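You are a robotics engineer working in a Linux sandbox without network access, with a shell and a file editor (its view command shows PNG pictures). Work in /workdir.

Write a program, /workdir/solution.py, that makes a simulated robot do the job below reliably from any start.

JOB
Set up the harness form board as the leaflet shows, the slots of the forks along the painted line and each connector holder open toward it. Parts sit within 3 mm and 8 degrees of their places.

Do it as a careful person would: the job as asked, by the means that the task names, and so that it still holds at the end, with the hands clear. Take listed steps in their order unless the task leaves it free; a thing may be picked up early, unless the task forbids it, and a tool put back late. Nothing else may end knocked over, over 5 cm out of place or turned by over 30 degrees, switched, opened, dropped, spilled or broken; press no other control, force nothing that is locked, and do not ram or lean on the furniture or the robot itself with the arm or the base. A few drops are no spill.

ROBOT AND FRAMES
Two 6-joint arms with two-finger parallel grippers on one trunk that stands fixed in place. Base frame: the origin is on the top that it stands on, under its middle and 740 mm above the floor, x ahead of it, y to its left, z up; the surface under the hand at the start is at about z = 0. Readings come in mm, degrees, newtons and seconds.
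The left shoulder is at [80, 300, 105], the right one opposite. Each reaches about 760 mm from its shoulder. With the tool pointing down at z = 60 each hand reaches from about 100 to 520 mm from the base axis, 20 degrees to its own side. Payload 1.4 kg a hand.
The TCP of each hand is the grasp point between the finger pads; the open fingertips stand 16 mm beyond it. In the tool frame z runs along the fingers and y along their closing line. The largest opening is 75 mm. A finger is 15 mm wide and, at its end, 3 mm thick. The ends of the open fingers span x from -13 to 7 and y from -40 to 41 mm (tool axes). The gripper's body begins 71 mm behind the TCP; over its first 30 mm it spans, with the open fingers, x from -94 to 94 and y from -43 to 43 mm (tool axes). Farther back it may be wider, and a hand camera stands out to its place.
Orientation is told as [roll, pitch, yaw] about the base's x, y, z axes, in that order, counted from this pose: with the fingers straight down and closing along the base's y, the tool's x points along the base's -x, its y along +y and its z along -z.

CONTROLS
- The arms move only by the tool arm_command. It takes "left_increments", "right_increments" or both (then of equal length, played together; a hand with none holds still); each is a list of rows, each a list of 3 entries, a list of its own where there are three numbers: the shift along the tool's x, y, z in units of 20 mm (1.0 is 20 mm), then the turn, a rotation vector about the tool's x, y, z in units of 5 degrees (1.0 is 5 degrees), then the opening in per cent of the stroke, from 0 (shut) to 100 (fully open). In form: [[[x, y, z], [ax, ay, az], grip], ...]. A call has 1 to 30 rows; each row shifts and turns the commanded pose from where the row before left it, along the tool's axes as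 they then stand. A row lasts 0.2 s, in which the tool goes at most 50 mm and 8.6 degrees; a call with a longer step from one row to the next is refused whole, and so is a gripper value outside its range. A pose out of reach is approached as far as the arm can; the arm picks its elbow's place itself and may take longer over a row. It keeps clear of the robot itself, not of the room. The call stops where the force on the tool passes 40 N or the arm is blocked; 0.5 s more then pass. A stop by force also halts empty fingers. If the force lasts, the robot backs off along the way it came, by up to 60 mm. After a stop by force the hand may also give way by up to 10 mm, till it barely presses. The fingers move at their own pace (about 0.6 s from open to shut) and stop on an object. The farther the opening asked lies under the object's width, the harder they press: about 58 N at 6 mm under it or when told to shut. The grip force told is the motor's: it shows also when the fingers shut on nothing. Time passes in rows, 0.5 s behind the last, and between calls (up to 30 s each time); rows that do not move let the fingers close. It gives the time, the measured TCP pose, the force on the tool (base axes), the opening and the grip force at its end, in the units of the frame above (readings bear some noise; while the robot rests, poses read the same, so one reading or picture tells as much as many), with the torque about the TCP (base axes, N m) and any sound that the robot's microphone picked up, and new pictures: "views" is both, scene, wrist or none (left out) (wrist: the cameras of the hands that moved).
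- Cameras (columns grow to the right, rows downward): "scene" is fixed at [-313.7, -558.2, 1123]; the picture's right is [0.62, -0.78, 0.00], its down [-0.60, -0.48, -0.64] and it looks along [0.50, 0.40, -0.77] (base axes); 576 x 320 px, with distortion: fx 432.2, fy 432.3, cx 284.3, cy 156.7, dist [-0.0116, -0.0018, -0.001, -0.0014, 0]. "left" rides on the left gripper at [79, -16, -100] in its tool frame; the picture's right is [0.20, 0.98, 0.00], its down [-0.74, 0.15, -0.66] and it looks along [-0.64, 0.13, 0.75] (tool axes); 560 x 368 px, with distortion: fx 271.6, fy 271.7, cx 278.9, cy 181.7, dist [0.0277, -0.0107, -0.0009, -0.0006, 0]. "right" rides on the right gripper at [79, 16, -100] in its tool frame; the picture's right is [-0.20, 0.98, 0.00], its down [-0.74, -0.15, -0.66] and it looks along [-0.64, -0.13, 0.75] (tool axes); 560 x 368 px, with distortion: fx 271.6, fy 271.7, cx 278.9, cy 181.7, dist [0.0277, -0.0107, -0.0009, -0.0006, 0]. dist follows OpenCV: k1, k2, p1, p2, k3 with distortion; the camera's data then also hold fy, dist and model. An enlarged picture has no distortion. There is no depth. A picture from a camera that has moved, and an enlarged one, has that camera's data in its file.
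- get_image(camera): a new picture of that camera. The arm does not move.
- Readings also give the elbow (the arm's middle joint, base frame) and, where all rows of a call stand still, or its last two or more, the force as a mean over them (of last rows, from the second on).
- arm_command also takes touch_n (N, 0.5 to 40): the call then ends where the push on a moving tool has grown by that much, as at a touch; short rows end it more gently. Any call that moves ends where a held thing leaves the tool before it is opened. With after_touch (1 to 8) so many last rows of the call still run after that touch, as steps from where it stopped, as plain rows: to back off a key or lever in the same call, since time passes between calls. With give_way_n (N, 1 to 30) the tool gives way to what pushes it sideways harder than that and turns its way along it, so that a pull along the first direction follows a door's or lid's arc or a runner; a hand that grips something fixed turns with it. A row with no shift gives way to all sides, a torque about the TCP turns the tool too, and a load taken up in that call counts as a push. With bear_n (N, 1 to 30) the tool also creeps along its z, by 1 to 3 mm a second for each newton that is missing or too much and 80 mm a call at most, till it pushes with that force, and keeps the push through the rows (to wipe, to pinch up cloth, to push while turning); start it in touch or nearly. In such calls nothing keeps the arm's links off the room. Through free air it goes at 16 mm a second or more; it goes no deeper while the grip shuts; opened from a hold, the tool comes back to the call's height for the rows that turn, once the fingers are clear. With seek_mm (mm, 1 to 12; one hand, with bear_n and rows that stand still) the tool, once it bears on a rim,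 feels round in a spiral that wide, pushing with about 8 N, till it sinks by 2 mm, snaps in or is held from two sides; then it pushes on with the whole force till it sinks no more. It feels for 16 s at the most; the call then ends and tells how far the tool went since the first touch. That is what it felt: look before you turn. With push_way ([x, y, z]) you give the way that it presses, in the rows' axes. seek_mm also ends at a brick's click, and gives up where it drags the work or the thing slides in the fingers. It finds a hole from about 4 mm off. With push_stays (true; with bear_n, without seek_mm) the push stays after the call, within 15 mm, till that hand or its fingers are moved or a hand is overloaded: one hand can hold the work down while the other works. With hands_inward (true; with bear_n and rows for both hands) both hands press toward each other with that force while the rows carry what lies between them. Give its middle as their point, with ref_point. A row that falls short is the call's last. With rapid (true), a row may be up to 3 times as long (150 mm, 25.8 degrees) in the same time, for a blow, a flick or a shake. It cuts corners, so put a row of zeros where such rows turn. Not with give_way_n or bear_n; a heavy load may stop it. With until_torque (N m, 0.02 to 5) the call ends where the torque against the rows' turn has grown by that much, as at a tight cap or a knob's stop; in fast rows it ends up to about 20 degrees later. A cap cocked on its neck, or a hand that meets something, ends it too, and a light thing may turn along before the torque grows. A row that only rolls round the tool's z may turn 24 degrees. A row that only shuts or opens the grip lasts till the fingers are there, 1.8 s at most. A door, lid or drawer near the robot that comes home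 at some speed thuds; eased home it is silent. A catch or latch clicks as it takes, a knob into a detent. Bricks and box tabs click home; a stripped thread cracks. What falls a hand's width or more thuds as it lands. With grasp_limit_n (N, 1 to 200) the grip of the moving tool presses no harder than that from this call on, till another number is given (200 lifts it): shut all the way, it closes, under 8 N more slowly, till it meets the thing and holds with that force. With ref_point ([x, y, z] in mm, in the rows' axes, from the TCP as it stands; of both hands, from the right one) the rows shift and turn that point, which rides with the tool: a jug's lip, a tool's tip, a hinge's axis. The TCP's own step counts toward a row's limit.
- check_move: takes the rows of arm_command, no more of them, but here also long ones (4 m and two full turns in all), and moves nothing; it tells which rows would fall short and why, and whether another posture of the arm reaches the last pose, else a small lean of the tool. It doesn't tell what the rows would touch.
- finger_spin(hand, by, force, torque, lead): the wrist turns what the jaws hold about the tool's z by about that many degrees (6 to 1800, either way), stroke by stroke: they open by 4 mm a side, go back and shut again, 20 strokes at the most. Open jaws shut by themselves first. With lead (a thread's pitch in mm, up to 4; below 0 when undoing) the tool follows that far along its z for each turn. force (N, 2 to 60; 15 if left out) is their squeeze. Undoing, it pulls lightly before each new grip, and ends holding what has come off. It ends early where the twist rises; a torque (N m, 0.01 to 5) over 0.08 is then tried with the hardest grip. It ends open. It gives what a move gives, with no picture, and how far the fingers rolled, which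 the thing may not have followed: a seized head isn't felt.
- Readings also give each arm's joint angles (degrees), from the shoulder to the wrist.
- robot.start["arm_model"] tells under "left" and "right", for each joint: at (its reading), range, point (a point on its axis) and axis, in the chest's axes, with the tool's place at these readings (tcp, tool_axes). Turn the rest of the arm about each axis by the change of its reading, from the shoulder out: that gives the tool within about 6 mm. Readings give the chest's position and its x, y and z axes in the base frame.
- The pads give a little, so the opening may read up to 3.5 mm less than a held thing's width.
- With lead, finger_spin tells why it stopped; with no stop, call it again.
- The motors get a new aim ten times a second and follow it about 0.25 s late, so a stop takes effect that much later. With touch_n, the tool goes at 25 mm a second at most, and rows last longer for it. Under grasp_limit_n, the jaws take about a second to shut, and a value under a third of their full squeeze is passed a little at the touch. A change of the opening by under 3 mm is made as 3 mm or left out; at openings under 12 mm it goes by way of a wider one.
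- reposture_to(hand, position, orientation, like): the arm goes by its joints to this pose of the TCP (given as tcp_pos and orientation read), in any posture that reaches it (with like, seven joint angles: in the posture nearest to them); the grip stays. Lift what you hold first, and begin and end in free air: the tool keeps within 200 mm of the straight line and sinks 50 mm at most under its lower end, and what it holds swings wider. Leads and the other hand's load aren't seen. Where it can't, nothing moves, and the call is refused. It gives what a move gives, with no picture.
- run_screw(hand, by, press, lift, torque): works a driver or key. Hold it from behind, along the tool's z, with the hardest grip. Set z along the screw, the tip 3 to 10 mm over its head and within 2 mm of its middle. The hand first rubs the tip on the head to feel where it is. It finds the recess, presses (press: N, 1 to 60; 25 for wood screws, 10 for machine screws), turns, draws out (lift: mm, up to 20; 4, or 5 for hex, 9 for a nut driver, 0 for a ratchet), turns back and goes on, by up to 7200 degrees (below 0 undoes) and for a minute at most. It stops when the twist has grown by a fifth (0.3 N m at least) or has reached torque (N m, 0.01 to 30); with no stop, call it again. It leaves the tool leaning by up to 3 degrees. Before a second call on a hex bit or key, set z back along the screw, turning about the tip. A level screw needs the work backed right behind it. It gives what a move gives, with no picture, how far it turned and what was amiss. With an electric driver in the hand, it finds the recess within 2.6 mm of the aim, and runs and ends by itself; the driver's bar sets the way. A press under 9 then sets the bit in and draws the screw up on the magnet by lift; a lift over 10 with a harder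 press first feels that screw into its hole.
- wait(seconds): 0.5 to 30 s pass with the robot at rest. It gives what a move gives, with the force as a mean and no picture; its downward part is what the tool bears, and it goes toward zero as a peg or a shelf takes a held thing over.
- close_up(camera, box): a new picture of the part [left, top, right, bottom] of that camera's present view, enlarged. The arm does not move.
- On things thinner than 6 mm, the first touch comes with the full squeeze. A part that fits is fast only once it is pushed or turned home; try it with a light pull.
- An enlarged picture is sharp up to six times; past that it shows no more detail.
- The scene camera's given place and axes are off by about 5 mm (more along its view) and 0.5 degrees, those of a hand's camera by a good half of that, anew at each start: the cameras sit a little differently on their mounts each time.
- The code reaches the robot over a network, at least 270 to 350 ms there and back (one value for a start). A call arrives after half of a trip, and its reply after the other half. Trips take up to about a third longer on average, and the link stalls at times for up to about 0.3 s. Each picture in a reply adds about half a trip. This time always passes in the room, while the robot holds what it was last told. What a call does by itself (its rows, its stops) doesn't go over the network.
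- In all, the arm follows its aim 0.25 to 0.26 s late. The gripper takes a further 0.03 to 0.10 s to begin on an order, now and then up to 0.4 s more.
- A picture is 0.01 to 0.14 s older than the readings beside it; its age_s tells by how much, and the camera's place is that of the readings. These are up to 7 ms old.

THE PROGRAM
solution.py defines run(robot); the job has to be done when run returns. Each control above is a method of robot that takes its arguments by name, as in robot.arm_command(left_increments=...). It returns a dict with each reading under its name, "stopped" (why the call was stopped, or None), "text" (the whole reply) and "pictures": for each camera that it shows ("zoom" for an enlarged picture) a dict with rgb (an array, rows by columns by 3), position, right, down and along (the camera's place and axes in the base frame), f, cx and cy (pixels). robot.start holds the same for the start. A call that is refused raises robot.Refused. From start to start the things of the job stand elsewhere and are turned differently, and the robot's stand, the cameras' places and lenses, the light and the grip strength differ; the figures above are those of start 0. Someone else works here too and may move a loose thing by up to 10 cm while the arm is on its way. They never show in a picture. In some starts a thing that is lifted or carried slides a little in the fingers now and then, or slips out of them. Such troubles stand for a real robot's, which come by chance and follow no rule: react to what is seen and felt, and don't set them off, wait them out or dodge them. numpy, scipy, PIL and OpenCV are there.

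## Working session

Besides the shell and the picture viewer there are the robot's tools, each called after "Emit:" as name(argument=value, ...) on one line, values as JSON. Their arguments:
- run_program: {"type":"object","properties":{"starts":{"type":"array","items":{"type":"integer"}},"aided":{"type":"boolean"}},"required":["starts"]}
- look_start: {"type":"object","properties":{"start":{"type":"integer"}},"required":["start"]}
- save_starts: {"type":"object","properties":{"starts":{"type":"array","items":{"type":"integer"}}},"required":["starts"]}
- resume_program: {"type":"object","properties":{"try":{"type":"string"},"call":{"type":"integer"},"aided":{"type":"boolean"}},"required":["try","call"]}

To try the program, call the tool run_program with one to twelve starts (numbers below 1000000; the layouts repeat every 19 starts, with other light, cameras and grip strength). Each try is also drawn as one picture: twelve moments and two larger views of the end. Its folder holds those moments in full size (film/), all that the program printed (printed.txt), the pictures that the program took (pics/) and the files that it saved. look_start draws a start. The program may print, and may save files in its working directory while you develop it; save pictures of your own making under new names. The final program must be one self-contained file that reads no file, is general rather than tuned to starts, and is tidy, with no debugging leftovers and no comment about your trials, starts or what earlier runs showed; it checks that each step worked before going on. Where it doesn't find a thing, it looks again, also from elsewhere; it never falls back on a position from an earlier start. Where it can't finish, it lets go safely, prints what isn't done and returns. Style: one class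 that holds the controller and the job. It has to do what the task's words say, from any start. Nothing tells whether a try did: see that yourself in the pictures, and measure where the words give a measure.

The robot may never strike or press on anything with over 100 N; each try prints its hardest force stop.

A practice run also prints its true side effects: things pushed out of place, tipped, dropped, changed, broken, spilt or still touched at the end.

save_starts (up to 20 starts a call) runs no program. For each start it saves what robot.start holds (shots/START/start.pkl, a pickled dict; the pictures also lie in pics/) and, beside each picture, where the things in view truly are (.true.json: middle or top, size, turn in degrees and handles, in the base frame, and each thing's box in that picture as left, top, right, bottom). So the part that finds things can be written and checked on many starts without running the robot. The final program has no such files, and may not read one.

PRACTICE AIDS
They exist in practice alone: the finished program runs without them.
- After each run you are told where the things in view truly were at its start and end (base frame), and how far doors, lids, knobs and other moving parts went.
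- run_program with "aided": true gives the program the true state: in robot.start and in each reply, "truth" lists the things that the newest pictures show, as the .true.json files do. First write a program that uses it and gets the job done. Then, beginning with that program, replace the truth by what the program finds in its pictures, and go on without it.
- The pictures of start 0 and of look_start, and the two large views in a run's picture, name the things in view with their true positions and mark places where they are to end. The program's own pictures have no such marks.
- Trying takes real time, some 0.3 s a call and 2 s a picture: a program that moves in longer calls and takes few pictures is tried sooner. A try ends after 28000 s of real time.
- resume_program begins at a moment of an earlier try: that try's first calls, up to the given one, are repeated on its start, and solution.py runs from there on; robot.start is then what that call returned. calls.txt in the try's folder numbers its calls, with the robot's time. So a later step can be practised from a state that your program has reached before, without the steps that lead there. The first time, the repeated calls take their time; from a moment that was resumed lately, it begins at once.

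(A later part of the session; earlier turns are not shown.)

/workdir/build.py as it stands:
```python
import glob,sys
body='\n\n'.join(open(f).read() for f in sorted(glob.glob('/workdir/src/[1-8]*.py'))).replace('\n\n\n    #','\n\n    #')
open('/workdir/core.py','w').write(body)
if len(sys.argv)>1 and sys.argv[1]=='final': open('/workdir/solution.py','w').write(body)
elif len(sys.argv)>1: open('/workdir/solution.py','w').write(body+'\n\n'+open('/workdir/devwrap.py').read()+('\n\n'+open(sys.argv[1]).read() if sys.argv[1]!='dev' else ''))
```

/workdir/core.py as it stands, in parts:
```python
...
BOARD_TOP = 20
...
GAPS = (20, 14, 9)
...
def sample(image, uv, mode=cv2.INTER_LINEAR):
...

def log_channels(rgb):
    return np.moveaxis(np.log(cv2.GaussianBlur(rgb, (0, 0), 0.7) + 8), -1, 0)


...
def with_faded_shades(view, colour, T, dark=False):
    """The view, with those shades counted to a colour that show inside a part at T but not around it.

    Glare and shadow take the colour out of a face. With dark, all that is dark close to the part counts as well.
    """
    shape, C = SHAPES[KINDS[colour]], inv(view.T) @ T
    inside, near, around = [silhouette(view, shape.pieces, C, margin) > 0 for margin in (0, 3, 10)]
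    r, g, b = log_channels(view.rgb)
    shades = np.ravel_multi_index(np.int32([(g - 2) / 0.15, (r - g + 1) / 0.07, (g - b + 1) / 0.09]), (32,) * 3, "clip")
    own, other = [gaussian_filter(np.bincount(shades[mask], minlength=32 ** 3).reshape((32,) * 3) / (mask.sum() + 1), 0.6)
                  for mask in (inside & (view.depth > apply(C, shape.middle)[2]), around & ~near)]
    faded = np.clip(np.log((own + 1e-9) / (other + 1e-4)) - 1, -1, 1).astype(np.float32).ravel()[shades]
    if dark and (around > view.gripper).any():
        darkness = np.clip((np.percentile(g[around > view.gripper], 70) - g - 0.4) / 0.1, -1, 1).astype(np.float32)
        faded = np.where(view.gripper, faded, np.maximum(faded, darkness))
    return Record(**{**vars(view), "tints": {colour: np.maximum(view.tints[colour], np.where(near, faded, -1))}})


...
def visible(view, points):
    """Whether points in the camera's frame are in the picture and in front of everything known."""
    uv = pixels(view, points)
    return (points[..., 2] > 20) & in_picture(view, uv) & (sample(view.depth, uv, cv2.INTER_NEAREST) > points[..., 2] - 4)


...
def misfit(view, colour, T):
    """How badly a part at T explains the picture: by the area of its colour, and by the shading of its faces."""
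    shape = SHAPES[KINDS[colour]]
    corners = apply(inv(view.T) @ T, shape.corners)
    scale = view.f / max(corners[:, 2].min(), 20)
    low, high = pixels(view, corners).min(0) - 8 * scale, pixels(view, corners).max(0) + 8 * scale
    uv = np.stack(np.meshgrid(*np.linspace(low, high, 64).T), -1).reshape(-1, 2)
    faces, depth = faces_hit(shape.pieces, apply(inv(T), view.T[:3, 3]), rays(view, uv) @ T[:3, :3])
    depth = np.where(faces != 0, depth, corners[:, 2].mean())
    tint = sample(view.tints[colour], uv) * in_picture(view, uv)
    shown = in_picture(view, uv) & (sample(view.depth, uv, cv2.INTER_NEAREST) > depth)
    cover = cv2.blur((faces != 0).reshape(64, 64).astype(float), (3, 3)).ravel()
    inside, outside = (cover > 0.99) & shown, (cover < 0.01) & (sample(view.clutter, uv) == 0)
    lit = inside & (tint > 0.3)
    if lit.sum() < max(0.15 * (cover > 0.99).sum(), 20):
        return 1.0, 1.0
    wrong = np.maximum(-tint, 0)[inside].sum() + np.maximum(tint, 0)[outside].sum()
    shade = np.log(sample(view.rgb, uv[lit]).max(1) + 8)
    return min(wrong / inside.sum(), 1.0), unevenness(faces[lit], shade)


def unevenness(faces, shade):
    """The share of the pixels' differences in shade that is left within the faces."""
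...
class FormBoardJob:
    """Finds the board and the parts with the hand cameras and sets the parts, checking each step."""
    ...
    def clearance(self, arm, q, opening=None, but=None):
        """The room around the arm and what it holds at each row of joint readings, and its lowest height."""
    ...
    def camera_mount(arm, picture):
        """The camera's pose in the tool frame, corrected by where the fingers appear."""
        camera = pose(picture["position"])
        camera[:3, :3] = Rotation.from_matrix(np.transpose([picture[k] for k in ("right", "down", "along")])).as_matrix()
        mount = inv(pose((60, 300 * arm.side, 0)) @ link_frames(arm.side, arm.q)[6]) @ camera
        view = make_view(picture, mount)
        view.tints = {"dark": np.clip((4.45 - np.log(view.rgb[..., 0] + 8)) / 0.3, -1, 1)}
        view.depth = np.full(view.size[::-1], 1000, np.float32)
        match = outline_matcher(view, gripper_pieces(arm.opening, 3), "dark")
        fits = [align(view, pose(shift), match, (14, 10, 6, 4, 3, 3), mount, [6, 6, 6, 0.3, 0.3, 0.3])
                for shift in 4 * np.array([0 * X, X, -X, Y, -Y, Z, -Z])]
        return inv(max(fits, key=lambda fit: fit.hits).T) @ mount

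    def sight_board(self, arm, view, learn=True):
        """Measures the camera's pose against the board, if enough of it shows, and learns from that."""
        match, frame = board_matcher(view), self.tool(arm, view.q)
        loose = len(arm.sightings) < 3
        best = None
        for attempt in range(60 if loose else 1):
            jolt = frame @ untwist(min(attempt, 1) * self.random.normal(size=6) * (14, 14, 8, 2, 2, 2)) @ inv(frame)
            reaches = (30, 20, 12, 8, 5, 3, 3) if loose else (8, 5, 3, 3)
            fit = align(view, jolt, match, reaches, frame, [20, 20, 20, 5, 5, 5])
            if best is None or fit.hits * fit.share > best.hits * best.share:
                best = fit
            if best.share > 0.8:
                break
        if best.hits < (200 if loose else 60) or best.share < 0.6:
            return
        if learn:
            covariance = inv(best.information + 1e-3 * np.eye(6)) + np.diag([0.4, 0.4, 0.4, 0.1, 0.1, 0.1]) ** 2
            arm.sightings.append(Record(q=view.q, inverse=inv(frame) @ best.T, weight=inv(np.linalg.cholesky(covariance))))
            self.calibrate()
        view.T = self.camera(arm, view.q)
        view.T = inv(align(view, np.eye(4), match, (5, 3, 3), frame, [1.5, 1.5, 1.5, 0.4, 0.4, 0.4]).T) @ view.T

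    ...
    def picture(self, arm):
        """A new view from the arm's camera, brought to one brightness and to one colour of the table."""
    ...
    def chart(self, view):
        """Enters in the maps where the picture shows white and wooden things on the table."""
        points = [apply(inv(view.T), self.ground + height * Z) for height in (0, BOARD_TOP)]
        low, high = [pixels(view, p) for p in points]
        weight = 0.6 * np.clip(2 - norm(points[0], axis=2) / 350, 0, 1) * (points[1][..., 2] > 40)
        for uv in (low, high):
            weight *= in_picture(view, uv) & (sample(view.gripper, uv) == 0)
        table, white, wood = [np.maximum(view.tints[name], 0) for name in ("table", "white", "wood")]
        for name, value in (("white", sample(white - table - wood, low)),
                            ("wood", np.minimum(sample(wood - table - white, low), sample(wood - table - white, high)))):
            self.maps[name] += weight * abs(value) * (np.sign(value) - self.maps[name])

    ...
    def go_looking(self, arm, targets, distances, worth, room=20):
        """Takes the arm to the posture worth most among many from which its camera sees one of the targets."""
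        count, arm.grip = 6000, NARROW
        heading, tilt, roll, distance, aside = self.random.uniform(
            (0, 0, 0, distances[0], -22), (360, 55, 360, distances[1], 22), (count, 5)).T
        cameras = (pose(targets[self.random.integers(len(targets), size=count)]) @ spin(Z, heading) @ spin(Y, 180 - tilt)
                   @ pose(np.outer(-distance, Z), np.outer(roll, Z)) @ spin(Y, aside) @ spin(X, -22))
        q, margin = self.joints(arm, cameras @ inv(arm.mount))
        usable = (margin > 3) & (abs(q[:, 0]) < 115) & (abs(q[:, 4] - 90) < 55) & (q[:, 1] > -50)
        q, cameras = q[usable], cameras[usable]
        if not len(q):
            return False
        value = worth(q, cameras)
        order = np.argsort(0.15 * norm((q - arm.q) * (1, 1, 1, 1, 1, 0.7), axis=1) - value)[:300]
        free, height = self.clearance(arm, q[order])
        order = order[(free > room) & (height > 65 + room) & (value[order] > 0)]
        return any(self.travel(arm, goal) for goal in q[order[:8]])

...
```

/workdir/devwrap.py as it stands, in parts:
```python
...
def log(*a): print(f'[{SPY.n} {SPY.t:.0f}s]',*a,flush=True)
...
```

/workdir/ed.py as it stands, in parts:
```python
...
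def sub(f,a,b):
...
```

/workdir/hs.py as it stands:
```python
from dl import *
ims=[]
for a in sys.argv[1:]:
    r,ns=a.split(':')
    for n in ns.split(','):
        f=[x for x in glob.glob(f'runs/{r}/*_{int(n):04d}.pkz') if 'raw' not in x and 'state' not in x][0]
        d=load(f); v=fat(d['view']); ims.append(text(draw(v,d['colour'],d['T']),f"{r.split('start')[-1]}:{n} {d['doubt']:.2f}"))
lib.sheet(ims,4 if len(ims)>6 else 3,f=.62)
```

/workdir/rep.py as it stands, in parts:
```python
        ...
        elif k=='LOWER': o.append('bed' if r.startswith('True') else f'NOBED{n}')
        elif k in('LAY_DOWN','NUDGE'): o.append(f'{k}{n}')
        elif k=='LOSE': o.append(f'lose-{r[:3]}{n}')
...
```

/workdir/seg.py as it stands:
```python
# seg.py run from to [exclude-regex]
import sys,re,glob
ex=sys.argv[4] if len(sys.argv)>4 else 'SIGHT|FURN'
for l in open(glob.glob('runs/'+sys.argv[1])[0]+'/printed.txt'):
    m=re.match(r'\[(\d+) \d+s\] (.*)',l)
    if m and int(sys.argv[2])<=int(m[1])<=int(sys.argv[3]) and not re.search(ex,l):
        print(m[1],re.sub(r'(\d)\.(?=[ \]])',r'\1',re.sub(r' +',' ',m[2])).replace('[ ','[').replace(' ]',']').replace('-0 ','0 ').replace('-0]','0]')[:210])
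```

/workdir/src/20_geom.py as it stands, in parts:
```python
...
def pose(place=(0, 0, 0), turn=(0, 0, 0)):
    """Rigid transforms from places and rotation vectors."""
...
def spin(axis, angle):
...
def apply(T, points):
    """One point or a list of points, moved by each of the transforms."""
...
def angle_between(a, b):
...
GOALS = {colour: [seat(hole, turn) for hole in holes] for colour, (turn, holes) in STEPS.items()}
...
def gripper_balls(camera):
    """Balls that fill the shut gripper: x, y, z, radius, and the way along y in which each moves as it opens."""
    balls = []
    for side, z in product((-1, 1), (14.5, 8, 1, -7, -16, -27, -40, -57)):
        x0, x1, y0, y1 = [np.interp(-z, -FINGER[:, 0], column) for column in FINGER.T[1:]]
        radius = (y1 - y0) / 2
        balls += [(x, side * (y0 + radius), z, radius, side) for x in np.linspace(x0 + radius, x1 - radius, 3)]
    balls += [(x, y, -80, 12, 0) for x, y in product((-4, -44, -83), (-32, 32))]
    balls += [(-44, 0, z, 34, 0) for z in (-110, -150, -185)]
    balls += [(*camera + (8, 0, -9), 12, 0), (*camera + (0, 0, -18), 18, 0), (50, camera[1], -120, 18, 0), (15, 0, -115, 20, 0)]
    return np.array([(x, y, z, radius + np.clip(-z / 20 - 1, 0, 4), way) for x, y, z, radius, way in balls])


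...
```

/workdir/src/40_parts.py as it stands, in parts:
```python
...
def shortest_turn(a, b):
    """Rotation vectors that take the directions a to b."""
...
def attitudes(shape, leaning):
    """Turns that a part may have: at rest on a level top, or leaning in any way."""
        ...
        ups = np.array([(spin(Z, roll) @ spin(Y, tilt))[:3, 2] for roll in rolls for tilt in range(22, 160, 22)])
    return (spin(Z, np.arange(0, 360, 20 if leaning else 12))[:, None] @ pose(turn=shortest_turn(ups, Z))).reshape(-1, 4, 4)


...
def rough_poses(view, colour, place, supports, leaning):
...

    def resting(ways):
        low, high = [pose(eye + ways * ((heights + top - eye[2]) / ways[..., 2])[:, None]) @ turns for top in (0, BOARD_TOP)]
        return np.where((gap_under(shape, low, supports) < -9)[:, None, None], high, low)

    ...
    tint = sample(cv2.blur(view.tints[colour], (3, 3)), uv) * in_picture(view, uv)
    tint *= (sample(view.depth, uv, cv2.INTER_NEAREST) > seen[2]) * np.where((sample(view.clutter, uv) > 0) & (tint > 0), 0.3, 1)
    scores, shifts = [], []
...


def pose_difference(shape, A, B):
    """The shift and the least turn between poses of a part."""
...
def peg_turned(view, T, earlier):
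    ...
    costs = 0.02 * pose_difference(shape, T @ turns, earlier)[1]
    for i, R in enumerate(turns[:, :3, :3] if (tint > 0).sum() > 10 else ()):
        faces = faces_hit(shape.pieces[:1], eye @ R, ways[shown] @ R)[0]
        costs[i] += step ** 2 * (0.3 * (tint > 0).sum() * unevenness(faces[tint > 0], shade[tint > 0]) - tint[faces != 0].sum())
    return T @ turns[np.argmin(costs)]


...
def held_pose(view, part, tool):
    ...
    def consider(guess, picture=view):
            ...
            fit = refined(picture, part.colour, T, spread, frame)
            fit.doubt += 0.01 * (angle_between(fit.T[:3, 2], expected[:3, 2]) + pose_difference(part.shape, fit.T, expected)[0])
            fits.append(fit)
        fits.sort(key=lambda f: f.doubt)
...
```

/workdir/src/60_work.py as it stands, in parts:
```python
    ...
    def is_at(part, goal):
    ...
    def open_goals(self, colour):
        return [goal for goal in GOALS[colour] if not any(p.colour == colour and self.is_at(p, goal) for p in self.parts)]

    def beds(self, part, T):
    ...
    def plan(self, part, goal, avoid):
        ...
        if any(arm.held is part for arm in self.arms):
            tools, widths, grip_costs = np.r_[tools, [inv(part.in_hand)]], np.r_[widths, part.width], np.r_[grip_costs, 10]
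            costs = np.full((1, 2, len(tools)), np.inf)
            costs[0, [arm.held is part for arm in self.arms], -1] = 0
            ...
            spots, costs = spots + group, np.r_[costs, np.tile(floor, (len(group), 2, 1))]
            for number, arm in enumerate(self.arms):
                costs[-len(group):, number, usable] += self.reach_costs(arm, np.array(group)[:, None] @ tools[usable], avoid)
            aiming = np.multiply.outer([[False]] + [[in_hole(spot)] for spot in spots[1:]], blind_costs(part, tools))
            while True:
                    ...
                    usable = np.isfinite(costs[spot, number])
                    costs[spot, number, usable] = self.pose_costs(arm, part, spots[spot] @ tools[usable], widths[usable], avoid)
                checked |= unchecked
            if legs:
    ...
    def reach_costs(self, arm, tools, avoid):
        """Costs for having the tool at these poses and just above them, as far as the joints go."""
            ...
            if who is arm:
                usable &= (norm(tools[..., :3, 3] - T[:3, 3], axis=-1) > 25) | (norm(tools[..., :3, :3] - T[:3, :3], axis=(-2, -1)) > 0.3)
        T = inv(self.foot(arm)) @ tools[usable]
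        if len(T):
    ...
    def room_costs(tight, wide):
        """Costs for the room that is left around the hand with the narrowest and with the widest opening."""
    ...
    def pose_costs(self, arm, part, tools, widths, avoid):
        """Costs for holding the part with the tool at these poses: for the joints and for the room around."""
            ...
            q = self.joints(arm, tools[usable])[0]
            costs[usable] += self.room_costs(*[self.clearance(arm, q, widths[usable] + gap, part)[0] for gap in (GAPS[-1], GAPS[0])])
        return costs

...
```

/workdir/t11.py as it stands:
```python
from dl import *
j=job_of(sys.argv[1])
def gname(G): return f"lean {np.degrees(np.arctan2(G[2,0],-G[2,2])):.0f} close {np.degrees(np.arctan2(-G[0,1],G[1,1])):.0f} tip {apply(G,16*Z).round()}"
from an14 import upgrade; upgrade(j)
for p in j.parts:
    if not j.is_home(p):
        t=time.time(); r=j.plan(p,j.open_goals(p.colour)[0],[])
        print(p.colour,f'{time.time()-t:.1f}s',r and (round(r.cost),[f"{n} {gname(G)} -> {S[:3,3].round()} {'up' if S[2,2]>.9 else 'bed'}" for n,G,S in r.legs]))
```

```bash
cd /workdir && cat > e14.py <<'E'
from ed import *
sub(G,"18, 0), (50, camera[1], -120, 18, 0), (15, 0, -115, 20, 0)]","18, 0),\n              (50, camera[1], -120, 18, 0), (15, 0, -115, 20, 0)]")
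sub(V,"""    own, other = [gaussian_filter(np.bincount(shades[mask], minlength=32 ** 3).reshape((32,) * 3) / (mask.sum() + 1), 0.6)
                  for mask in (inside & (view.depth > apply(C, shape.middle)[2]), around & ~near)]
""","""
    def histogram(mask):
        counts = np.bincount(shades[mask], minlength=32 ** 3).reshape((32,) * 3)
        return gaussian_filter(counts / (mask.sum() + 1), 0.6)

    own, other = histogram(inside & (view.depth > apply(C, shape.middle)[2])), histogram(around & ~near)
""")
sub(V,"(sample(view.depth, uv, cv2.INTER_NEAREST) > points[..., 2] - 4)","(known_depth(view, uv) > points[..., 2] - 4)")
sub(V,"(sample(view.depth, uv, cv2.INTER_NEAREST) > depth)","(known_depth(view, uv) > depth)")
sub(V,"def log_channels(rgb):","def known_depth(view, uv):\n    return sample(view.depth, uv, cv2.INTER_NEAREST)\n\n\ndef log_channels(rgb):")
sub(P,"    return (spin(Z, np.arange(0, 360, 20 if leaning else 12))[:, None] @ pose(turn=shortest_turn(ups, Z))).reshape(-1, 4, 4)",
"    headings = spin(Z, np.arange(0, 360, 20 if leaning else 12))\n    return (headings[:, None] @ pose(turn=shortest_turn(ups, Z))).reshape(-1, 4, 4)")
sub(P,"@ turns for top in (0, BOARD_TOP)]","@ turns\n                     for top in (0, BOARD_TOP)]")
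sub(P,"(sample(view.depth, uv, cv2.INTER_NEAREST) > seen[2])","(known_depth(view, uv) > seen[2])")
sub(P,"""    for i, R in enumerate(turns[:, :3, :3] if (tint > 0).sum() > 10 else ()):""","""    lit = tint > 0
    for i, R in enumerate(turns[:, :3, :3] if lit.sum() > 10 else ()):""")
sub(P,"0.3 * (tint > 0).sum() * unevenness(faces[tint > 0], shade[tint > 0])","0.3 * lit.sum() * unevenness(faces[lit], shade[lit])")
sub(P,"""            fit.doubt += 0.01 * (angle_between(fit.T[:3, 2], expected[:3, 2]) + pose_difference(part.shape, fit.T, expected)[0])
""","""            shift = pose_difference(part.shape, fit.T, expected)[0]
            fit.doubt += 0.01 * (shift + angle_between(fit.T[:3, 2], expected[:3, 2]))
""")
sub(J,"""        camera = pose(picture["position"])
        camera[:3, :3] = Rotation.from_matrix(np.transpose([picture[k] for k in ("right", "down", "along")])).as_matrix()
""","""        axes = np.transpose([picture[name] for name in ("right", "down", "along")])
        camera = pose(picture["position"], Rotation.from_matrix(axes).as_rotvec(degrees=True))
""")
sub(J,"""            arm.sightings.append(Record(q=view.q, inverse=inv(frame) @ best.T, weight=inv(np.linalg.cholesky(covariance))))
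""","""            weight = inv(np.linalg.cholesky(covariance))
            arm.sightings.append(Record(q=view.q, inverse=inv(frame) @ best.T, weight=weight))
""")
sub(J,"""        for name, value in (("white", sample(white - table - wood, low)),
                            ("wood", np.minimum(sample(wood - table - white, low), sample(wood - table - white, high)))):
""","""        white, wood = white - table - wood, wood - table - white
        for name, value in (("white", sample(white, low)), ("wood", np.minimum(sample(wood, low), sample(wood, high)))):
""")
sub(J,"""        cameras = (pose(targets[self.random.integers(len(targets), size=count)]) @ spin(Z, heading) @ spin(Y, 180 - tilt)
""","""        cameras = (pose(self.random.choice(targets, count)) @ spin(Z, heading) @ spin(Y, 180 - tilt)
""")
sub(K,"""        return [goal for goal in GOALS[colour] if not any(p.colour == colour and self.is_at(p, goal) for p in self.parts)]
""","""        own = [p for p in self.parts if p.colour == colour]
        return [goal for goal in GOALS[colour] if not any(self.is_at(part, goal) for part in own)]
""")
sub(K,"""            tools, widths, grip_costs = np.r_[tools, [inv(part.in_hand)]], np.r_[widths, part.width], np.r_[grip_costs, 10]
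""","""            tools, widths = np.r_[tools, [inv(part.in_hand)]], np.r_[widths, part.width]
            grip_costs = np.r_[grip_costs, 10]
""")
sub(K,"""            for number, arm in enumerate(self.arms):
                costs[-len(group):, number, usable] += self.reach_costs(arm, np.array(group)[:, None] @ tools[usable], avoid)
""","""            poses = np.array(group)[:, None] @ tools[usable]
            for number, arm in enumerate(self.arms):
                costs[-len(group):, number, usable] += self.reach_costs(arm, poses, avoid)
""")
sub(K,"""                    costs[spot, number, usable] = self.pose_costs(arm, part, spots[spot] @ tools[usable], widths[usable], avoid)
""","""                    poses = spots[spot] @ tools[usable]
                    costs[spot, number, usable] = self.pose_costs(arm, part, poses, widths[usable], avoid)
""")
sub(K,"""                usable &= (norm(tools[..., :3, 3] - T[:3, 3], axis=-1) > 25) | (norm(tools[..., :3, :3] - T[:3, :3], axis=(-2, -1)) > 0.3)
""","""                change = tools - T
                usable &= (norm(change[..., :3, 3], axis=-1) > 25) | (norm(change[..., :3, :3], axis=(-2, -1)) > 0.3)
""")
sub(K,"""            costs[usable] += self.room_costs(*[self.clearance(arm, q, widths[usable] + gap, part)[0] for gap in (GAPS[-1], GAPS[0])])
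""","""            rooms = [self.clearance(arm, q, widths[usable] + gap, part)[0] for gap in (GAPS[-1], GAPS[0])]
            costs[usable] += self.room_costs(*rooms)
""")
E
python e14.py; awk 'length>120{print FILENAME":"FNR": "$0}' src/*.py
cat > x7.py <<'E'
LIMIT=1300
_R=np.random.default_rng(int(_tm.time()*1000)%100000); _follow=FormBoardJob.follow; _send=FormBoardJob.send; DROPS=[]
def _dropping(self,arm,rows,**k):
    if arm.held and not k and len(rows)>=(4 if _R.random()<.25 else 7) and len(DROPS)<3 and _R.random()<.3:
        i=int(_R.integers(1,len(rows))); z=[0,0,0]
        rows=rows[:i]+[[z,z,60]]*3+[[z,z,0]]*3+rows[i:]; DROPS.append(1); log('DROP',arm.held.colour,i,len(rows))
    return _send(self,arm,rows,**k)
FormBoardJob.send=_dropping
E
sed -i "s/elif k in('LAY_DOWN','NUDGE')/elif k in('LAY_DOWN','NUDGE','DROP')/" rep.py
python build.py x7.py; python t11.py runs/021_start123/state_0148.pkz | cut -c1-220 | tail -2
```

```text
Traceback (most recent call last):
  File "/workdir/t11.py", line 8, in <module>
    print(p.colour,f'{time.time()-t:.1f}s',r and (round(r.cost),[f"{n} {gname(G)} -> {S[:3,3].round()} {'up' if S[2,2]>.9 else 'bed'}" for n,G,S in r.legs]))
                                                                                                                                                    ^^^^^^
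AttributeError: 'types.SimpleNamespace' object has no attribute 'legs'
```

```bash
cd /workdir && sed -i 's/in r.legs\]/in [(r.arm.name,r.grip,r.spot)]]/' t11.py; python t11.py runs/021_start123/state_0148.pkz | cut -c1-220 | tail -1; python -c "import ast;ast.parse(open('solution.py').read())"
```

```text
green 0.2s (64, ['right lean 30 close 180 tip [ 3. -0. 29.] -> [  70. -156.    5.] up'])
```

Emit:
run_program(starts=[133,142,143,149], aided=true)

```text
start 133: the program ran to its end; ended at 1152 s after 733 calls; force stops 0; side effects: none; picture: runs/024_start133/film.png
truly, at the start (base frame, mm): routing fork middle [324.0, 457.0, 31.0], turned -38.0 degrees; routing fork middle [575.0, 318.0, 31.0], turned 122.0 degrees; routing fork middle [362.0, -346.0, 31.0], turned 161.0 degrees; routing fork middle [182.0, -157.0, 31.0], turned 178.0 degrees; corner post middle [486.0, 377.0, 31.0], turned 143.0 degrees; corner post middle [294.0, 254.0, 31.0], turned -144.0 degrees; corner post middle [553.0, -262.0, 31.0], turned -25.0 degrees; red connector holder middle [454.0, 234.0, 22.0], turned -72.0 degrees; green connector holder middle [111.0, 30.0, 22.0], turned -19.0 degrees; black connector holder middle [451.0, -361.0, 22.0], turned -101.0 degrees; peg block middle [349.0, 338.0, 11.0], turned -91.0 degrees; peg block middle [335.0, -252.0, 11.0], turned -91.0 degrees; orange fuse middle [319.0, -482.0, 25.0], turned -91.0 degrees; green fuse middle [269.0, -480.0, 25.0], turned -91.0 degrees; red fuse middle [318.0, -522.0, 25.0], turned -91.0 degrees; yellow fuse middle [219.0, -479.0, 25.0], turned -91.0 degrees
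truly, at the end (base frame, mm): routing fork middle [324.0, 122.0, 36.0], turned -92.0 degrees; routing fork middle [322.0, 43.0, 36.0], turned 87.0 degrees; routing fork middle [250.0, -33.0, 36.0], turned -91.0 degrees; routing fork middle [252.0, 45.0, 36.0], turned -91.0 degrees; corner post middle [390.0, -36.0, 36.0], turned 87.0 degrees; corner post middle [320.0, -34.0, 36.0], turned 178.0 degrees; corner post middle [254.0, 123.0, 36.0], turned -3.0 degrees; red connector holder middle [326.0, 200.0, 27.0], turned -91.0 degrees; green connector holder middle [388.0, -114.0, 27.0], turned 88.0 degrees; black connector holder middle [248.0, -111.0, 27.0], turned 88.0 degrees; peg block middle [334.0, -252.0, 11.0], turned -91.0 degrees; peg block middle [349.0, 338.0, 11.0], turned -91.0 degrees; green fuse middle [269.0, -480.0, 25.0], turned -91.0 degrees; yellow fuse middle [219.0, -479.0, 25.0], turned -91.0 degrees; orange fuse middle [319.0, -482.0, 25.0], turned -91.0 degrees; green fuse middle [268.0, -520.0, 25.0], turned -91.0 degrees
















































































































































































































































































































































































































































































































































































































































































































































































































































































































































































































































































































































































































































































































































































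































































































































































































































































































































































































































































































































































































































































































































































































































































































































































































































































































































































calls 733 pics 231 sim 1152s real 899s (robot 737s)

start 142: the program ran to its end; ended at 1062 s after 646 calls; force stops 0; side effects: none; picture: runs/024_start142/film.png
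truly, at the start (base frame, mm): routing fork middle [476.0, 218.0, 31.0], turned 60.0 degrees; routing fork middle [546.0, 255.0, 31.0], turned -158.0 degrees; routing fork middle [491.0, -256.0, 31.0], turned 148.0 degrees; routing fork middle [479.0, -179.0, 8.0], turned -1.0 degrees; corner post middle [122.0, 144.0, 31.0], turned 103.0 degrees; corner post middle [478.0, 347.0, 31.0], turned -43.0 degrees; corner post middle [445.0, -9.0, 31.0], turned 115.0 degrees; red connector holder middle [206.0, 300.0, 22.0], turned 12.0 degrees; green connector holder middle [143.0, -241.0, 22.0], turned -62.0 degrees; black connector holder middle [457.0, -309.0, 22.0], turned 118.0 degrees; peg block middle [369.0, 260.0, 11.0], turned -95.0 degrees; peg block middle [313.0, -327.0, 11.0], turned -95.0 degrees; orange fuse middle [281.0, -555.0, 25.0], turned -95.0 degrees; green fuse middle [231.0, -550.0, 25.0], turned -95.0 degrees; red fuse middle [277.0, -595.0, 25.0], turned -95.0 degrees; yellow fuse middle [181.0, -546.0, 25.0], turned -95.0 degrees
truly, at the end (base frame, mm): routing fork middle [252.0, -25.0, 36.0], turned -96.0 degrees; routing fork middle [321.0, -32.0, 36.0], turned 84.0 degrees; routing fork middle [244.0, -102.0, 36.0], turned -95.0 degrees; routing fork middle [329.0, 46.0, 36.0], turned 85.0 degrees; corner post middle [383.0, -116.0, 36.0], turned -4.0 degrees; corner post middle [313.0, -109.0, 36.0], turned -94.0 degrees; corner post middle [259.0, 53.0, 36.0], turned -94.0 degrees; red connector holder middle [336.0, 124.0, 27.0], turned -95.0 degrees; green connector holder middle [376.0, -194.0, 27.0], turned 84.0 degrees; black connector holder middle [237.0, -181.0, 27.0], turned 84.0 degrees; peg block middle [369.0,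 260.0, 11.0], turned -95.0 degrees; peg block middle [313.0, -327.0, 11.0], turned -95.0 degrees; red fuse middle [277.0, -595.0, 25.0], turned -95.0 degrees; fuse block middle [227.0, -590.0, 10.0], turned -95.0 degrees; yellow fuse middle [173.0, -625.0, 25.0], turned -95.0 degrees; blue fuse middle [273.0, -635.0, 25.0], turned -95.0 degrees




































































































































































































































































































































































































































































































































































































































































































































































































































































































































































































































































































































































































































































































































































































































































































































































































































































































































































































































































































































































































































































































































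











































































































































































































































































































































































































calls 646 pics 204 sim 1062s real 778s (robot 633s)

start 143: the program ran to its end; ended at 829 s after 512 calls; force stops 0; side effects: none; picture: runs/024_start143/film.png
truly, at the start (base frame, mm): routing fork middle [242.0, 786.0, 31.0], turned -88.0 degrees; routing fork middle [237.0, 731.0, 31.0], turned 124.0 degrees; routing fork middle [316.0, -16.0, 8.0], turned 92.0 degrees; routing fork middle [179.0, 11.0, 31.0], turned -175.0 degrees; corner post middle [88.0, 646.0, 31.0], turned 34.0 degrees; corner post middle [318.0, 785.0, 31.0], turned -133.0 degrees; corner post middle [419.0, 353.0, 31.0], turned -56.0 degrees; red connector holder middle [120.0, 425.0, 22.0], turned 177.0 degrees; green connector holder middle [453.0, -18.0, 22.0], turned -169.0 degrees; black connector holder middle [60.0, 118.0, 22.0], turned 177.0 degrees; blue fuse middle [333.0, -258.0, 25.0], turned -86.0 degrees; red fuse middle [330.0, -218.0, 25.0], turned -86.0 degrees; fuse box cover middle [404.0, -418.0, 31.0], turned -86.0 degrees; orange fuse middle [283.0, -261.0, 25.0], turned -86.0 degrees; orange fuse middle [328.0, -178.0, 25.0], turned -86.0 degrees; green fuse middle [280.0, -221.0, 25.0], turned -86.0 degrees
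truly, at the end (base frame, mm): routing fork middle [283.0, 346.0, 36.0], turned -86.0 degrees; routing fork middle [213.0, 341.0, 36.0], turned 93.0 degrees; routing fork middle [218.0, 263.0, 36.0], turned 95.0 degrees; routing fork middle [278.0, 424.0, 36.0], turned -86.0 degrees; corner post middle [288.0, 268.0, 36.0], turned 4.0 degrees; corner post middle [208.0, 419.0, 36.0], turned -175.0 degrees; corner post middle [358.0, 272.0, 36.0], turned -88.0 degrees; red connector holder middle [272.0, 501.0, 27.0], turned -87.0 degrees; green connector holder middle [363.0, 194.0, 27.0], turned 93.0 degrees; black connector holder middle [224.0, 186.0, 27.0], turned 94.0 degrees; yellow fuse middle [233.0, -264.0, 25.0], turned -86.0 degrees; orange fuse middle [283.0, -261.0, 25.0], turned -86.0 degrees; yellow fuse middle [231.0, -224.0, 25.0], turned -86.0 degrees; green fuse middle [280.0, -221.0, 25.0], turned -86.0 degrees; blue fuse middle [333.0, -258.0, 25.0], turned -86.0 degrees; red fuse middle [330.0, -218.0, 25.0], turned -86.0 degrees















































































































































































































































































































































































































































































































































































































































































































































































































































































































































































































































































































































































































































































































































































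

































































































































































































































































































































































































































































































































































































































































































































































































































































































































































































































































































































































calls 512 pics 162 sim 829s real 640s (robot 534s)

start 149: the program ran to its end; ended at 885 s after 548 calls; force stops 0; side effects: none; picture: runs/024_start149/film.png
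truly, at the start (base frame, mm): routing fork middle [166.0, 426.0, 31.0], turned 62.0 degrees; routing fork middle [389.0, 324.0, 31.0], turned 74.0 degrees; routing fork middle [389.0, -323.0, 31.0], turned 13.0 degrees; routing fork middle [208.0, -125.0, 31.0], turned -66.0 degrees; corner post middle [169.0, 222.0, 11.0], turned 109.0 degrees; corner post middle [456.0, 315.0, 31.0], turned 57.0 degrees; corner post middle [224.0, -70.0, 31.0], turned -16.0 degrees; red connector holder middle [463.0, 368.0, 22.0], turned 112.0 degrees; green connector holder middle [580.0, -226.0, 22.0], turned -31.0 degrees; black connector holder middle [452.0, -98.0, 22.0], turned 103.0 degrees; orange fuse middle [385.0, -420.0, 25.0], turned -85.0 degrees; peg block middle [374.0, -190.0, 11.0], turned -85.0 degrees; peg block middle [320.0, 397.0, 11.0], turned -85.0 degrees; green fuse middle [335.0, -425.0, 25.0], turned -85.0 degrees; red fuse middle [388.0, -460.0, 25.0], turned -85.0 degrees; yellow fuse middle [285.0, -429.0, 25.0], turned -85.0 degrees
truly, at the end (base frame, mm): routing fork middle [320.0, 179.0, 36.0], turned -85.0 degrees; routing fork middle [257.0, 96.0, 36.0], turned -85.0 degrees; routing fork middle [264.0, 17.0, 36.0], turned 96.0 degrees; routing fork middle [327.0, 102.0, 36.0], turned -85.0 degrees; corner post middle [250.0, 173.0, 36.0], turned 5.0 degrees; corner post middle [404.0, 30.0, 36.0], turned 96.0 degrees; corner post middle [334.0, 24.0, 36.0], turned 8.0 degrees; red connector holder middle [313.0, 257.0, 27.0], turned -85.0 degrees; green connector holder middle [411.0, -48.0, 27.0], turned 96.0 degrees; black connector holder middle [272.0, -60.0, 27.0], turned 95.0 degrees; yellow fuse middle [285.0, -429.0, 25.0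], turned -85.0 degrees; green fuse middle [335.0, -425.0, 25.0], turned -85.0 degrees; yellow fuse middle [289.0, -469.0, 25.0], turned -85.0 degrees; orange fuse middle [385.0, -420.0, 25.0], turned -85.0 degrees; peg block middle [320.0, 397.0, 11.0], turned -85.0 degrees; green fuse middle [339.0, -465.0, 25.0], turned -85.0 degrees













































































































































































































































































































































































































































































































































































































































































































































































































































































































































































































































































































































































































































































































































































































































































































































































































































































































































































































































































































































































































































































































































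



































































































































































































































































































































































































calls 548 pics 176 sim 884s real 676s (robot 557s)
```

```bash
cd /workdir && python rep.py '024_*'; grep -h "DROP" runs/024_*/printed.txt; grep -h TRACE runs/024_*/printed.txt | cut -c1-400
```

```text
024_start133 i*5 | 83:bla DROP97 R98 lose-bla98 «Starting the step afresh: a part slipped out of the fingers» i | 102:bla_ held?bla136 in i*2 | 151:bla held?bla172 in | 177:gre DROP191 lose-gre192 «Starting the step afresh: a part slipped out of the fingers» i | 199:gre_ bed LAY_DOWN224 i | 230:gre_ bed | 253:gre_ DROP266 lose-gre267 «Starting the step afresh: a part slipped out of the fingers» i*2 | 274:gre id?gre278 lose-gre278 i id?gre282 i | 286:gre_ held?gre302 held?gre310 NOTIN310 held?gre315 held?gre321 NOTIN321 held?gre326 held?gre332 NOTIN332 held?gre337 held?gre343 NOTIN343 held?gre348 held?gre354 NOTIN354 held?gre359 held?gre369 NOTIN369 bed LAY_DOWN378 i*2 | 390:gre_ in | 421:gre in | 450:red in | 481:red in | 509:yel in | 542:yel in | 569:yel in | 601:blu in | 628:blu in | 653:blu in | 681:blu in i*3 «calls 733 pics 231 sim 1152s real 899s (robot 737s)»
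024_start142 i*4 id?blu70 i*2 | 86:bla in | 111:gre chk | 112:gre-NONE NUDGE112 i lose-blu116 | 117:gre R124 MISS127 | 127:gre_ lose-blu131 | 132:gre-NONE NUDGE132 i lose-blu143 | 144:gre_ in | 169:gre DROP182 R183 lose-gre183 «Starting the step afresh: a part slipped out of the fingers» i lose-blu187 i | 196:gre_ bed | 219:gre_ in | 244:red in | 270:yel in | 296:yel DROP310 lose-yel311 «Starting the step afresh: a part slipped out of the fingers» i | 315:yel DROP327 lose-yel328 «Starting the step afresh: a part slipped out of the fingers» i*2 | 357:yel_ bed | 382:yel_ NOTIN404 in | 423:yel_ bed | 448:yel_ in | 475:blu in | 502:blu in | 529:blu_ in | 554:blu_ bed | 579:blu_ id?blu585 lose-blu585 i | 589:blu_ R610 held?blu614 in i*3 «calls 646 pics 204 sim 1062s real 778s (robot 633s)»
024_start143 i id?blu56 i id?blu61 i*3 | 81:bla in | 108:gre in | 134:red DROP146 lose-red147 «Starting the step afresh: a part slipped out of the fingers» i*2 | 154:red_ R163 bed | 177:red_ in | 202:yel in | 228:yel in | 256:yel DROP266 in | 281:blu in | 310:blu in | 336:blu DROP348 R349 lose-blu349 «Starting the step afresh: a part slipped out of the fingers» i*2 | 356:blu_ bed | 381:blu_ in | 412:blu_ bed | 437:blu_ in | 462:blu in i*3 «calls 512 pics 162 sim 829s real 640s (robot 534s)»
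024_start149 i*6 | 93:bla in | 119:gre in | 145:gre in | 171:red in | 199:yel DROP211 lose-yel212 «Starting the step afresh: a part slipped out of the fingers» i*2 | 228:yel DROP240 lose-yel241 «Starting the step afresh: a part slipped out of the fingers» i | 245:yel in | 274:yel_ DROP286 lose-yel287 «Starting the step afresh: a part slipped out of the fingers» i*2 | 294:yel_ in | 322:yel-NONE NUDGE322 i | 328:yel-NONE NUDGE328 i | 339:yel_ NOTIN363 NOTIN376 in | 391:yel in | 421:blu in | 446:blu in | 472:blu in | 499:blu in i*3 «calls 548 pics 176 sim 884s real 676s (robot 557s)»
[97 162s] DROP black 19 39
[191 320s] DROP green 12 28
[266 442s] DROP green 25 35
[182 304s] DROP green 4 26
[310 506s] DROP yellow 2 15
[327 532s] DROP yellow 4 30
[146 248s] DROP red 1 26
[266 436s] DROP yellow 1 11
[348 565s] DROP blue 6 30
[211 346s] DROP yellow 3 21
[240 398s] DROP yellow 13 22
[286 469s] DROP yellow 8 17
```

```bash
cd /workdir && python seg.py 024_start133 97 152 'SIGHT|FURN|glide|FINGERS|BLOB' | cut -c1-200;  python seg.py 024_start133 199 230 'SIGHT|FURN|glide|FINGERS|BLOB' | cut -c1-200; python seg.py 024_start133 274 312 'SIGHT|FURN|glide|BLOB' | cut -c1-200; python hs.py 024_start133:136,172,274,278,282,286,302,310
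```

```text
97 DROP black 19 39
98 REPLY ['heard: thud']
98 LOSE black [-28 -186 22]
98 INSPECT [-28 -186 22] 0
102 ID black at [21.2 -225.7 16.9] tilt 91.2 yaw 20.2 up [-1 0.06 -0.02] | err [-2.1 -0.7 1.9] dtilt 1.2 doubt 0.24 lead 0.02 0 dist 232 0.3s
102 NEXT black 0.3s ('black at [21.7 -225.6 16.3] tilt 90.0 yaw 110.1 up [-1 0 0] | err [-1.5 -0.6 1.3] dtilt 0.0', array([-70., -156]))
102 PLAN black 0.3s 105 ['right lean 90 close 180 tip [11 0 33] -> [19 -130 36] bed']
106 ID black at [23 -225.5 15.3] tilt 90.9 yaw 0.7 up [0 1 -0.02] | err [-0.2 -0.5 0.3] dtilt 0.9 doubt 0.25 lead 0.05 0 dist 190 0.3s
106 PLAN black 0.7s 124 ['right lean 45 close 90 tip [0 -4 23] -> [-70 78 5] up']
110 ID black at [22.9 -226 15.5] tilt 90.3 yaw 1.1 up [-0.01 1 -0.01] | err [-0.3 -1 0.5] dtilt 0.3 doubt 0.29 lead 0.19 0 dist 182 0.3s
110 PLAN black 0.9s 131 ['right lean 90 close 90 tip [0 -11 23] -> [-11 -102 35] bed']
114 ID black at [23.1 -225.6 15.7] tilt 90.9 yaw 0.6 up [0 1 -0.02] | err [-0.1 -0.6 0.7] dtilt 0.9 doubt 0.22 lead 0.24 0 dist 184 0.3s
114 PLAN black 0.7s 124 ['right lean 45 close 90 tip [0 -4 23] -> [-70 78 5] up']
118 ID black at [23.2 -224.2 14.7] tilt 90.4 yaw 1.3 up [-0.01 1 -0.01] | err [0 0.8 -0.3] dtilt 0.4 doubt 0.22 lead 0.25 0 dist 182 0.3s
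118 PLAN black 0.6s 127 ['right lean 45 close 90 tip [0 -4 23] -> [-70 78 5] up']
125 TAKE None ['right']
130 HELD black change [-0.1 -0.6 0.8 0.2 0 0] doubt 0.30 lead 0.25 0 0.2s black at [-71.7 73.9 52.2] tilt 0.9 yaw 90.2 | err [-0.3 0.2 0.2] dtilt 0.9 dyaw -0.2
134 PRESS (7,) {'rows': 10} -> 3.9 moved [2.22 -1.49 -19.45] [-0.3 -1.6 0] F [-2.7 -1 8.2]
136 HELD black change [0 0.1 0.5 -0.1 0 0] doubt 1.69 lead -0.89 0 1.0s black at [-70.5 78.3 27.6] tilt 2.0 yaw 90.2 | err [0 0.6 0.6] dtilt 0.0 dyaw -0.3
136 INSERT True ['right']
139 RELEASE None []
141 ID black at [-68.8 78.4 26.2] tilt 3.9 yaw 90.1 | err [0.7 0.6 -0.8] dtilt 3.9 dyaw -0.4 doubt 0.56 lead 0.24 0 dist 184 2.2s
141 INSPECT [-70 78 26] 0
147 ID black at [-70 78.3 26.3] tilt 0.4 yaw 89.8 | err [-0.5 0.5 -0.7] dtilt 0.4 dyaw -0.6 doubt 0.71 lead 0.09 0 dist 220 2.4s
147 INSPECT [-70 78 26] 1
151 ID black at [-70.1 78.5 26.8] tilt 0.2 yaw 90.4 | err [-0.6 0.8 -0.2] dtilt 0.2 dyaw -0.1 doubt 0.48 lead 0.25 0 dist 224 2.1s
151 NEXT black 0.2s ('black at [-70 78 26.5] tilt 0.0 yaw 90.0 | err [-0.5 0.2 -0.5] dtilt 0.0 dyaw -0.5', array([-70., -156]))
151 PLAN black 0.2s 39 ['left lean -10 close 180 tip [-2 0 22] -> [-70 -156 5] up']
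199 ID green at [-88.1 -33.1 35.6] tilt 89.8 yaw 34.2 up [0 -1 0] | err [-1.4 -1.3 0.6] dtilt -0.2 doubt 0.19 lead 0.25 0 dist 282 0.3s
199 NEXT green 0.5s ('green at [-87.3 -32 34.8] tilt 90.0 yaw 34.2 up [0 -1 0] | err [-0.6 -0.3 -0.2] dtilt -0.0', array([70., -156]))
199 PLAN green 0.5s 123 ['left lean 35 close -90 tip [0 3 23] -> [-70 -78 5] up']
205 ID green at [-86.8 -34 35] tilt 92.3 yaw 35.2 up [0.01 -1 -0.04] | err [0 -2.3 0] dtilt 2.3 doubt 0.32 lead 0.25 0 dist 170 0.3s
205 PLAN green 0.4s 121 ['left lean 35 close -90 tip [0 3 23] -> [-70 -78 5] up']
212 TAKE None ['left']
216 HELD green change [-0.4 -1 3.7 -0.1 0.2 0.2] doubt 0.45 lead 0.25 0 1.1s green at [-72.3 -75.1 61.2] tilt 0.7 yaw -89.2 | err [-0.7 0.2 1.2] dtilt -0.3 dyaw 0.3
216 PLAN green 0.2s None None
221 PRESS (3,) {'rows': 6} -> 22.7 moved [-0.45 0.49 -6.89] [0 0 0] F [0.5 -0.8 5.1]
221 LOWER True ['left']
224 RELEASE None []
224 LAY_DOWN None []
226 ID green at [-41.8 -36.6 35.3] tilt 91.1 yaw -64.5 up [0.04 -1 -0.02] | err [-0.2 -0.1 0.3] dtilt 1.1 doubt 0.31 lead 0.03 0 dist 185 0.6s
226 INSPECT [-42 -37 35] 0
230 ID green at [-41.6 -35.6 35.7] tilt 90.0 yaw -65.1 up [0 -1 0] | err [0 1 0.7] dtilt 0.0 doubt 0.10 lead 0.25 0 dist 216 0.4s
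230 NEXT green 0.6s ('green at [-41.9 -36.3 34.8] tilt 90.0 yaw -65.1 up [0 -1 0] | err [-0.4 0.3 -0.2] dtilt -0.0', array([70., -156]))
230 PLAN green 0.6s 168 ['left lean 90 close -90 tip [0 5 27] -> [-34 -42 35] bed']
274 ID green at [30.5 89.6 22.4] tilt 1.2 yaw 99.0 | err [4.3 -2.5 -19.6] dtilt -178.8 doubt 0.78 lead 0.02 0 dist 225 3.0s
274 NEXT green 0.2s ('green at [28.5 91.6 25.3] tilt 0.0 yaw 99.0 | err [2.3 -0.6 -16.7] dtilt -180.0', array([70., -156]))
274 PLAN green 0.2s 43 ['left lean -25 close 180 tip [-5 0 23] -> [70 -156 5] up']
278 ID green at [27 85.9 34.2] tilt 93.1 yaw 100.0 up [1 0 -0.05] | err [0.8 -6.3 -7.8] dtilt -86.9 doubt 0.87 lead -0.07 0 dist 183 2.0s
278 LOSE green [28 92 25]
278 INSPECT [28 92 25] 0
282 ID green at [26.4 87.7 36] tilt 88.9 yaw -113.9 up [1 0.01 0.02] | err [0.2 -4.5 -6] dtilt -91.1 doubt 0.90 lead -0.10 0 dist 213 2.0s
282 INSPECT [18 102 42] 1
286 ID green at [33 93.1 33.9] tilt 87.1 yaw -84.7 up [0 1 0.05] | err [6.9 1 -8.1] dtilt -92.9 doubt 0.59 lead 0.13 0 dist 224 1.9s
286 NEXT green 0.2s ('green at [32.1 93 34.8] tilt 90.0 yaw -84.7 up [0 1 0] | err [5.9 0.8 -7.2] dtilt -90.0', array([70., -156]))
286 PLAN green 0.2s 119 ['left lean 40 close 90 tip [0 -3 23] -> [-70 -78 5] up']
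290 ID green at [32.4 92.7 33.7] tilt 85.6 yaw -85.8 up [0.01 1 0.08] | err [6.3 0.5 -8.3] dtilt -94.4 doubt 0.58 lead 0.17 0 dist 173 1.9s
290 PLAN green 0.2s 116 ['left lean 35 close 90 tip [0 -3 23] -> [-70 -78 5] up']
296 FINGERS 0 -> 31.2 57.9 F [-2.3 3.1 0.3]
297 TAKE None ['left']
302 HELD green change [-0.2 -3.3 -4.8 -0.2 0 -0.2] doubt 1.13 lead -0.33 0 1.0s green at [-65.8 -77.6 53.3] tilt 0.4 yaw 89.7 | err [8.8 -0.2 -7.7] dtilt -94.6
307 PRESS (7,) {'rows': 10} -> 10.2 moved [5.15 -0.14 -12.13] [-0.2 -2.8 0.1] F [-1.2 2.4 5.8]
308 PRESS (np.float64(13.420201433256697),) {'rows': 6} -> 8.7 moved [3.74 -0.07 -1.98] [0.2 -2.9 0.1] F [-2.6 0.9 14.3]
310 HELD green change [-0.1 -3.3 -4.6 -0.3 0 0] doubt 1.07 lead -0.27 0 1.0s green at [-56.2 -79.8 28.7] tilt 6.5 yaw 90.3 | err [10.3 0.4 -6.3] dtilt -81.5
310 INSERT False ['left']
```

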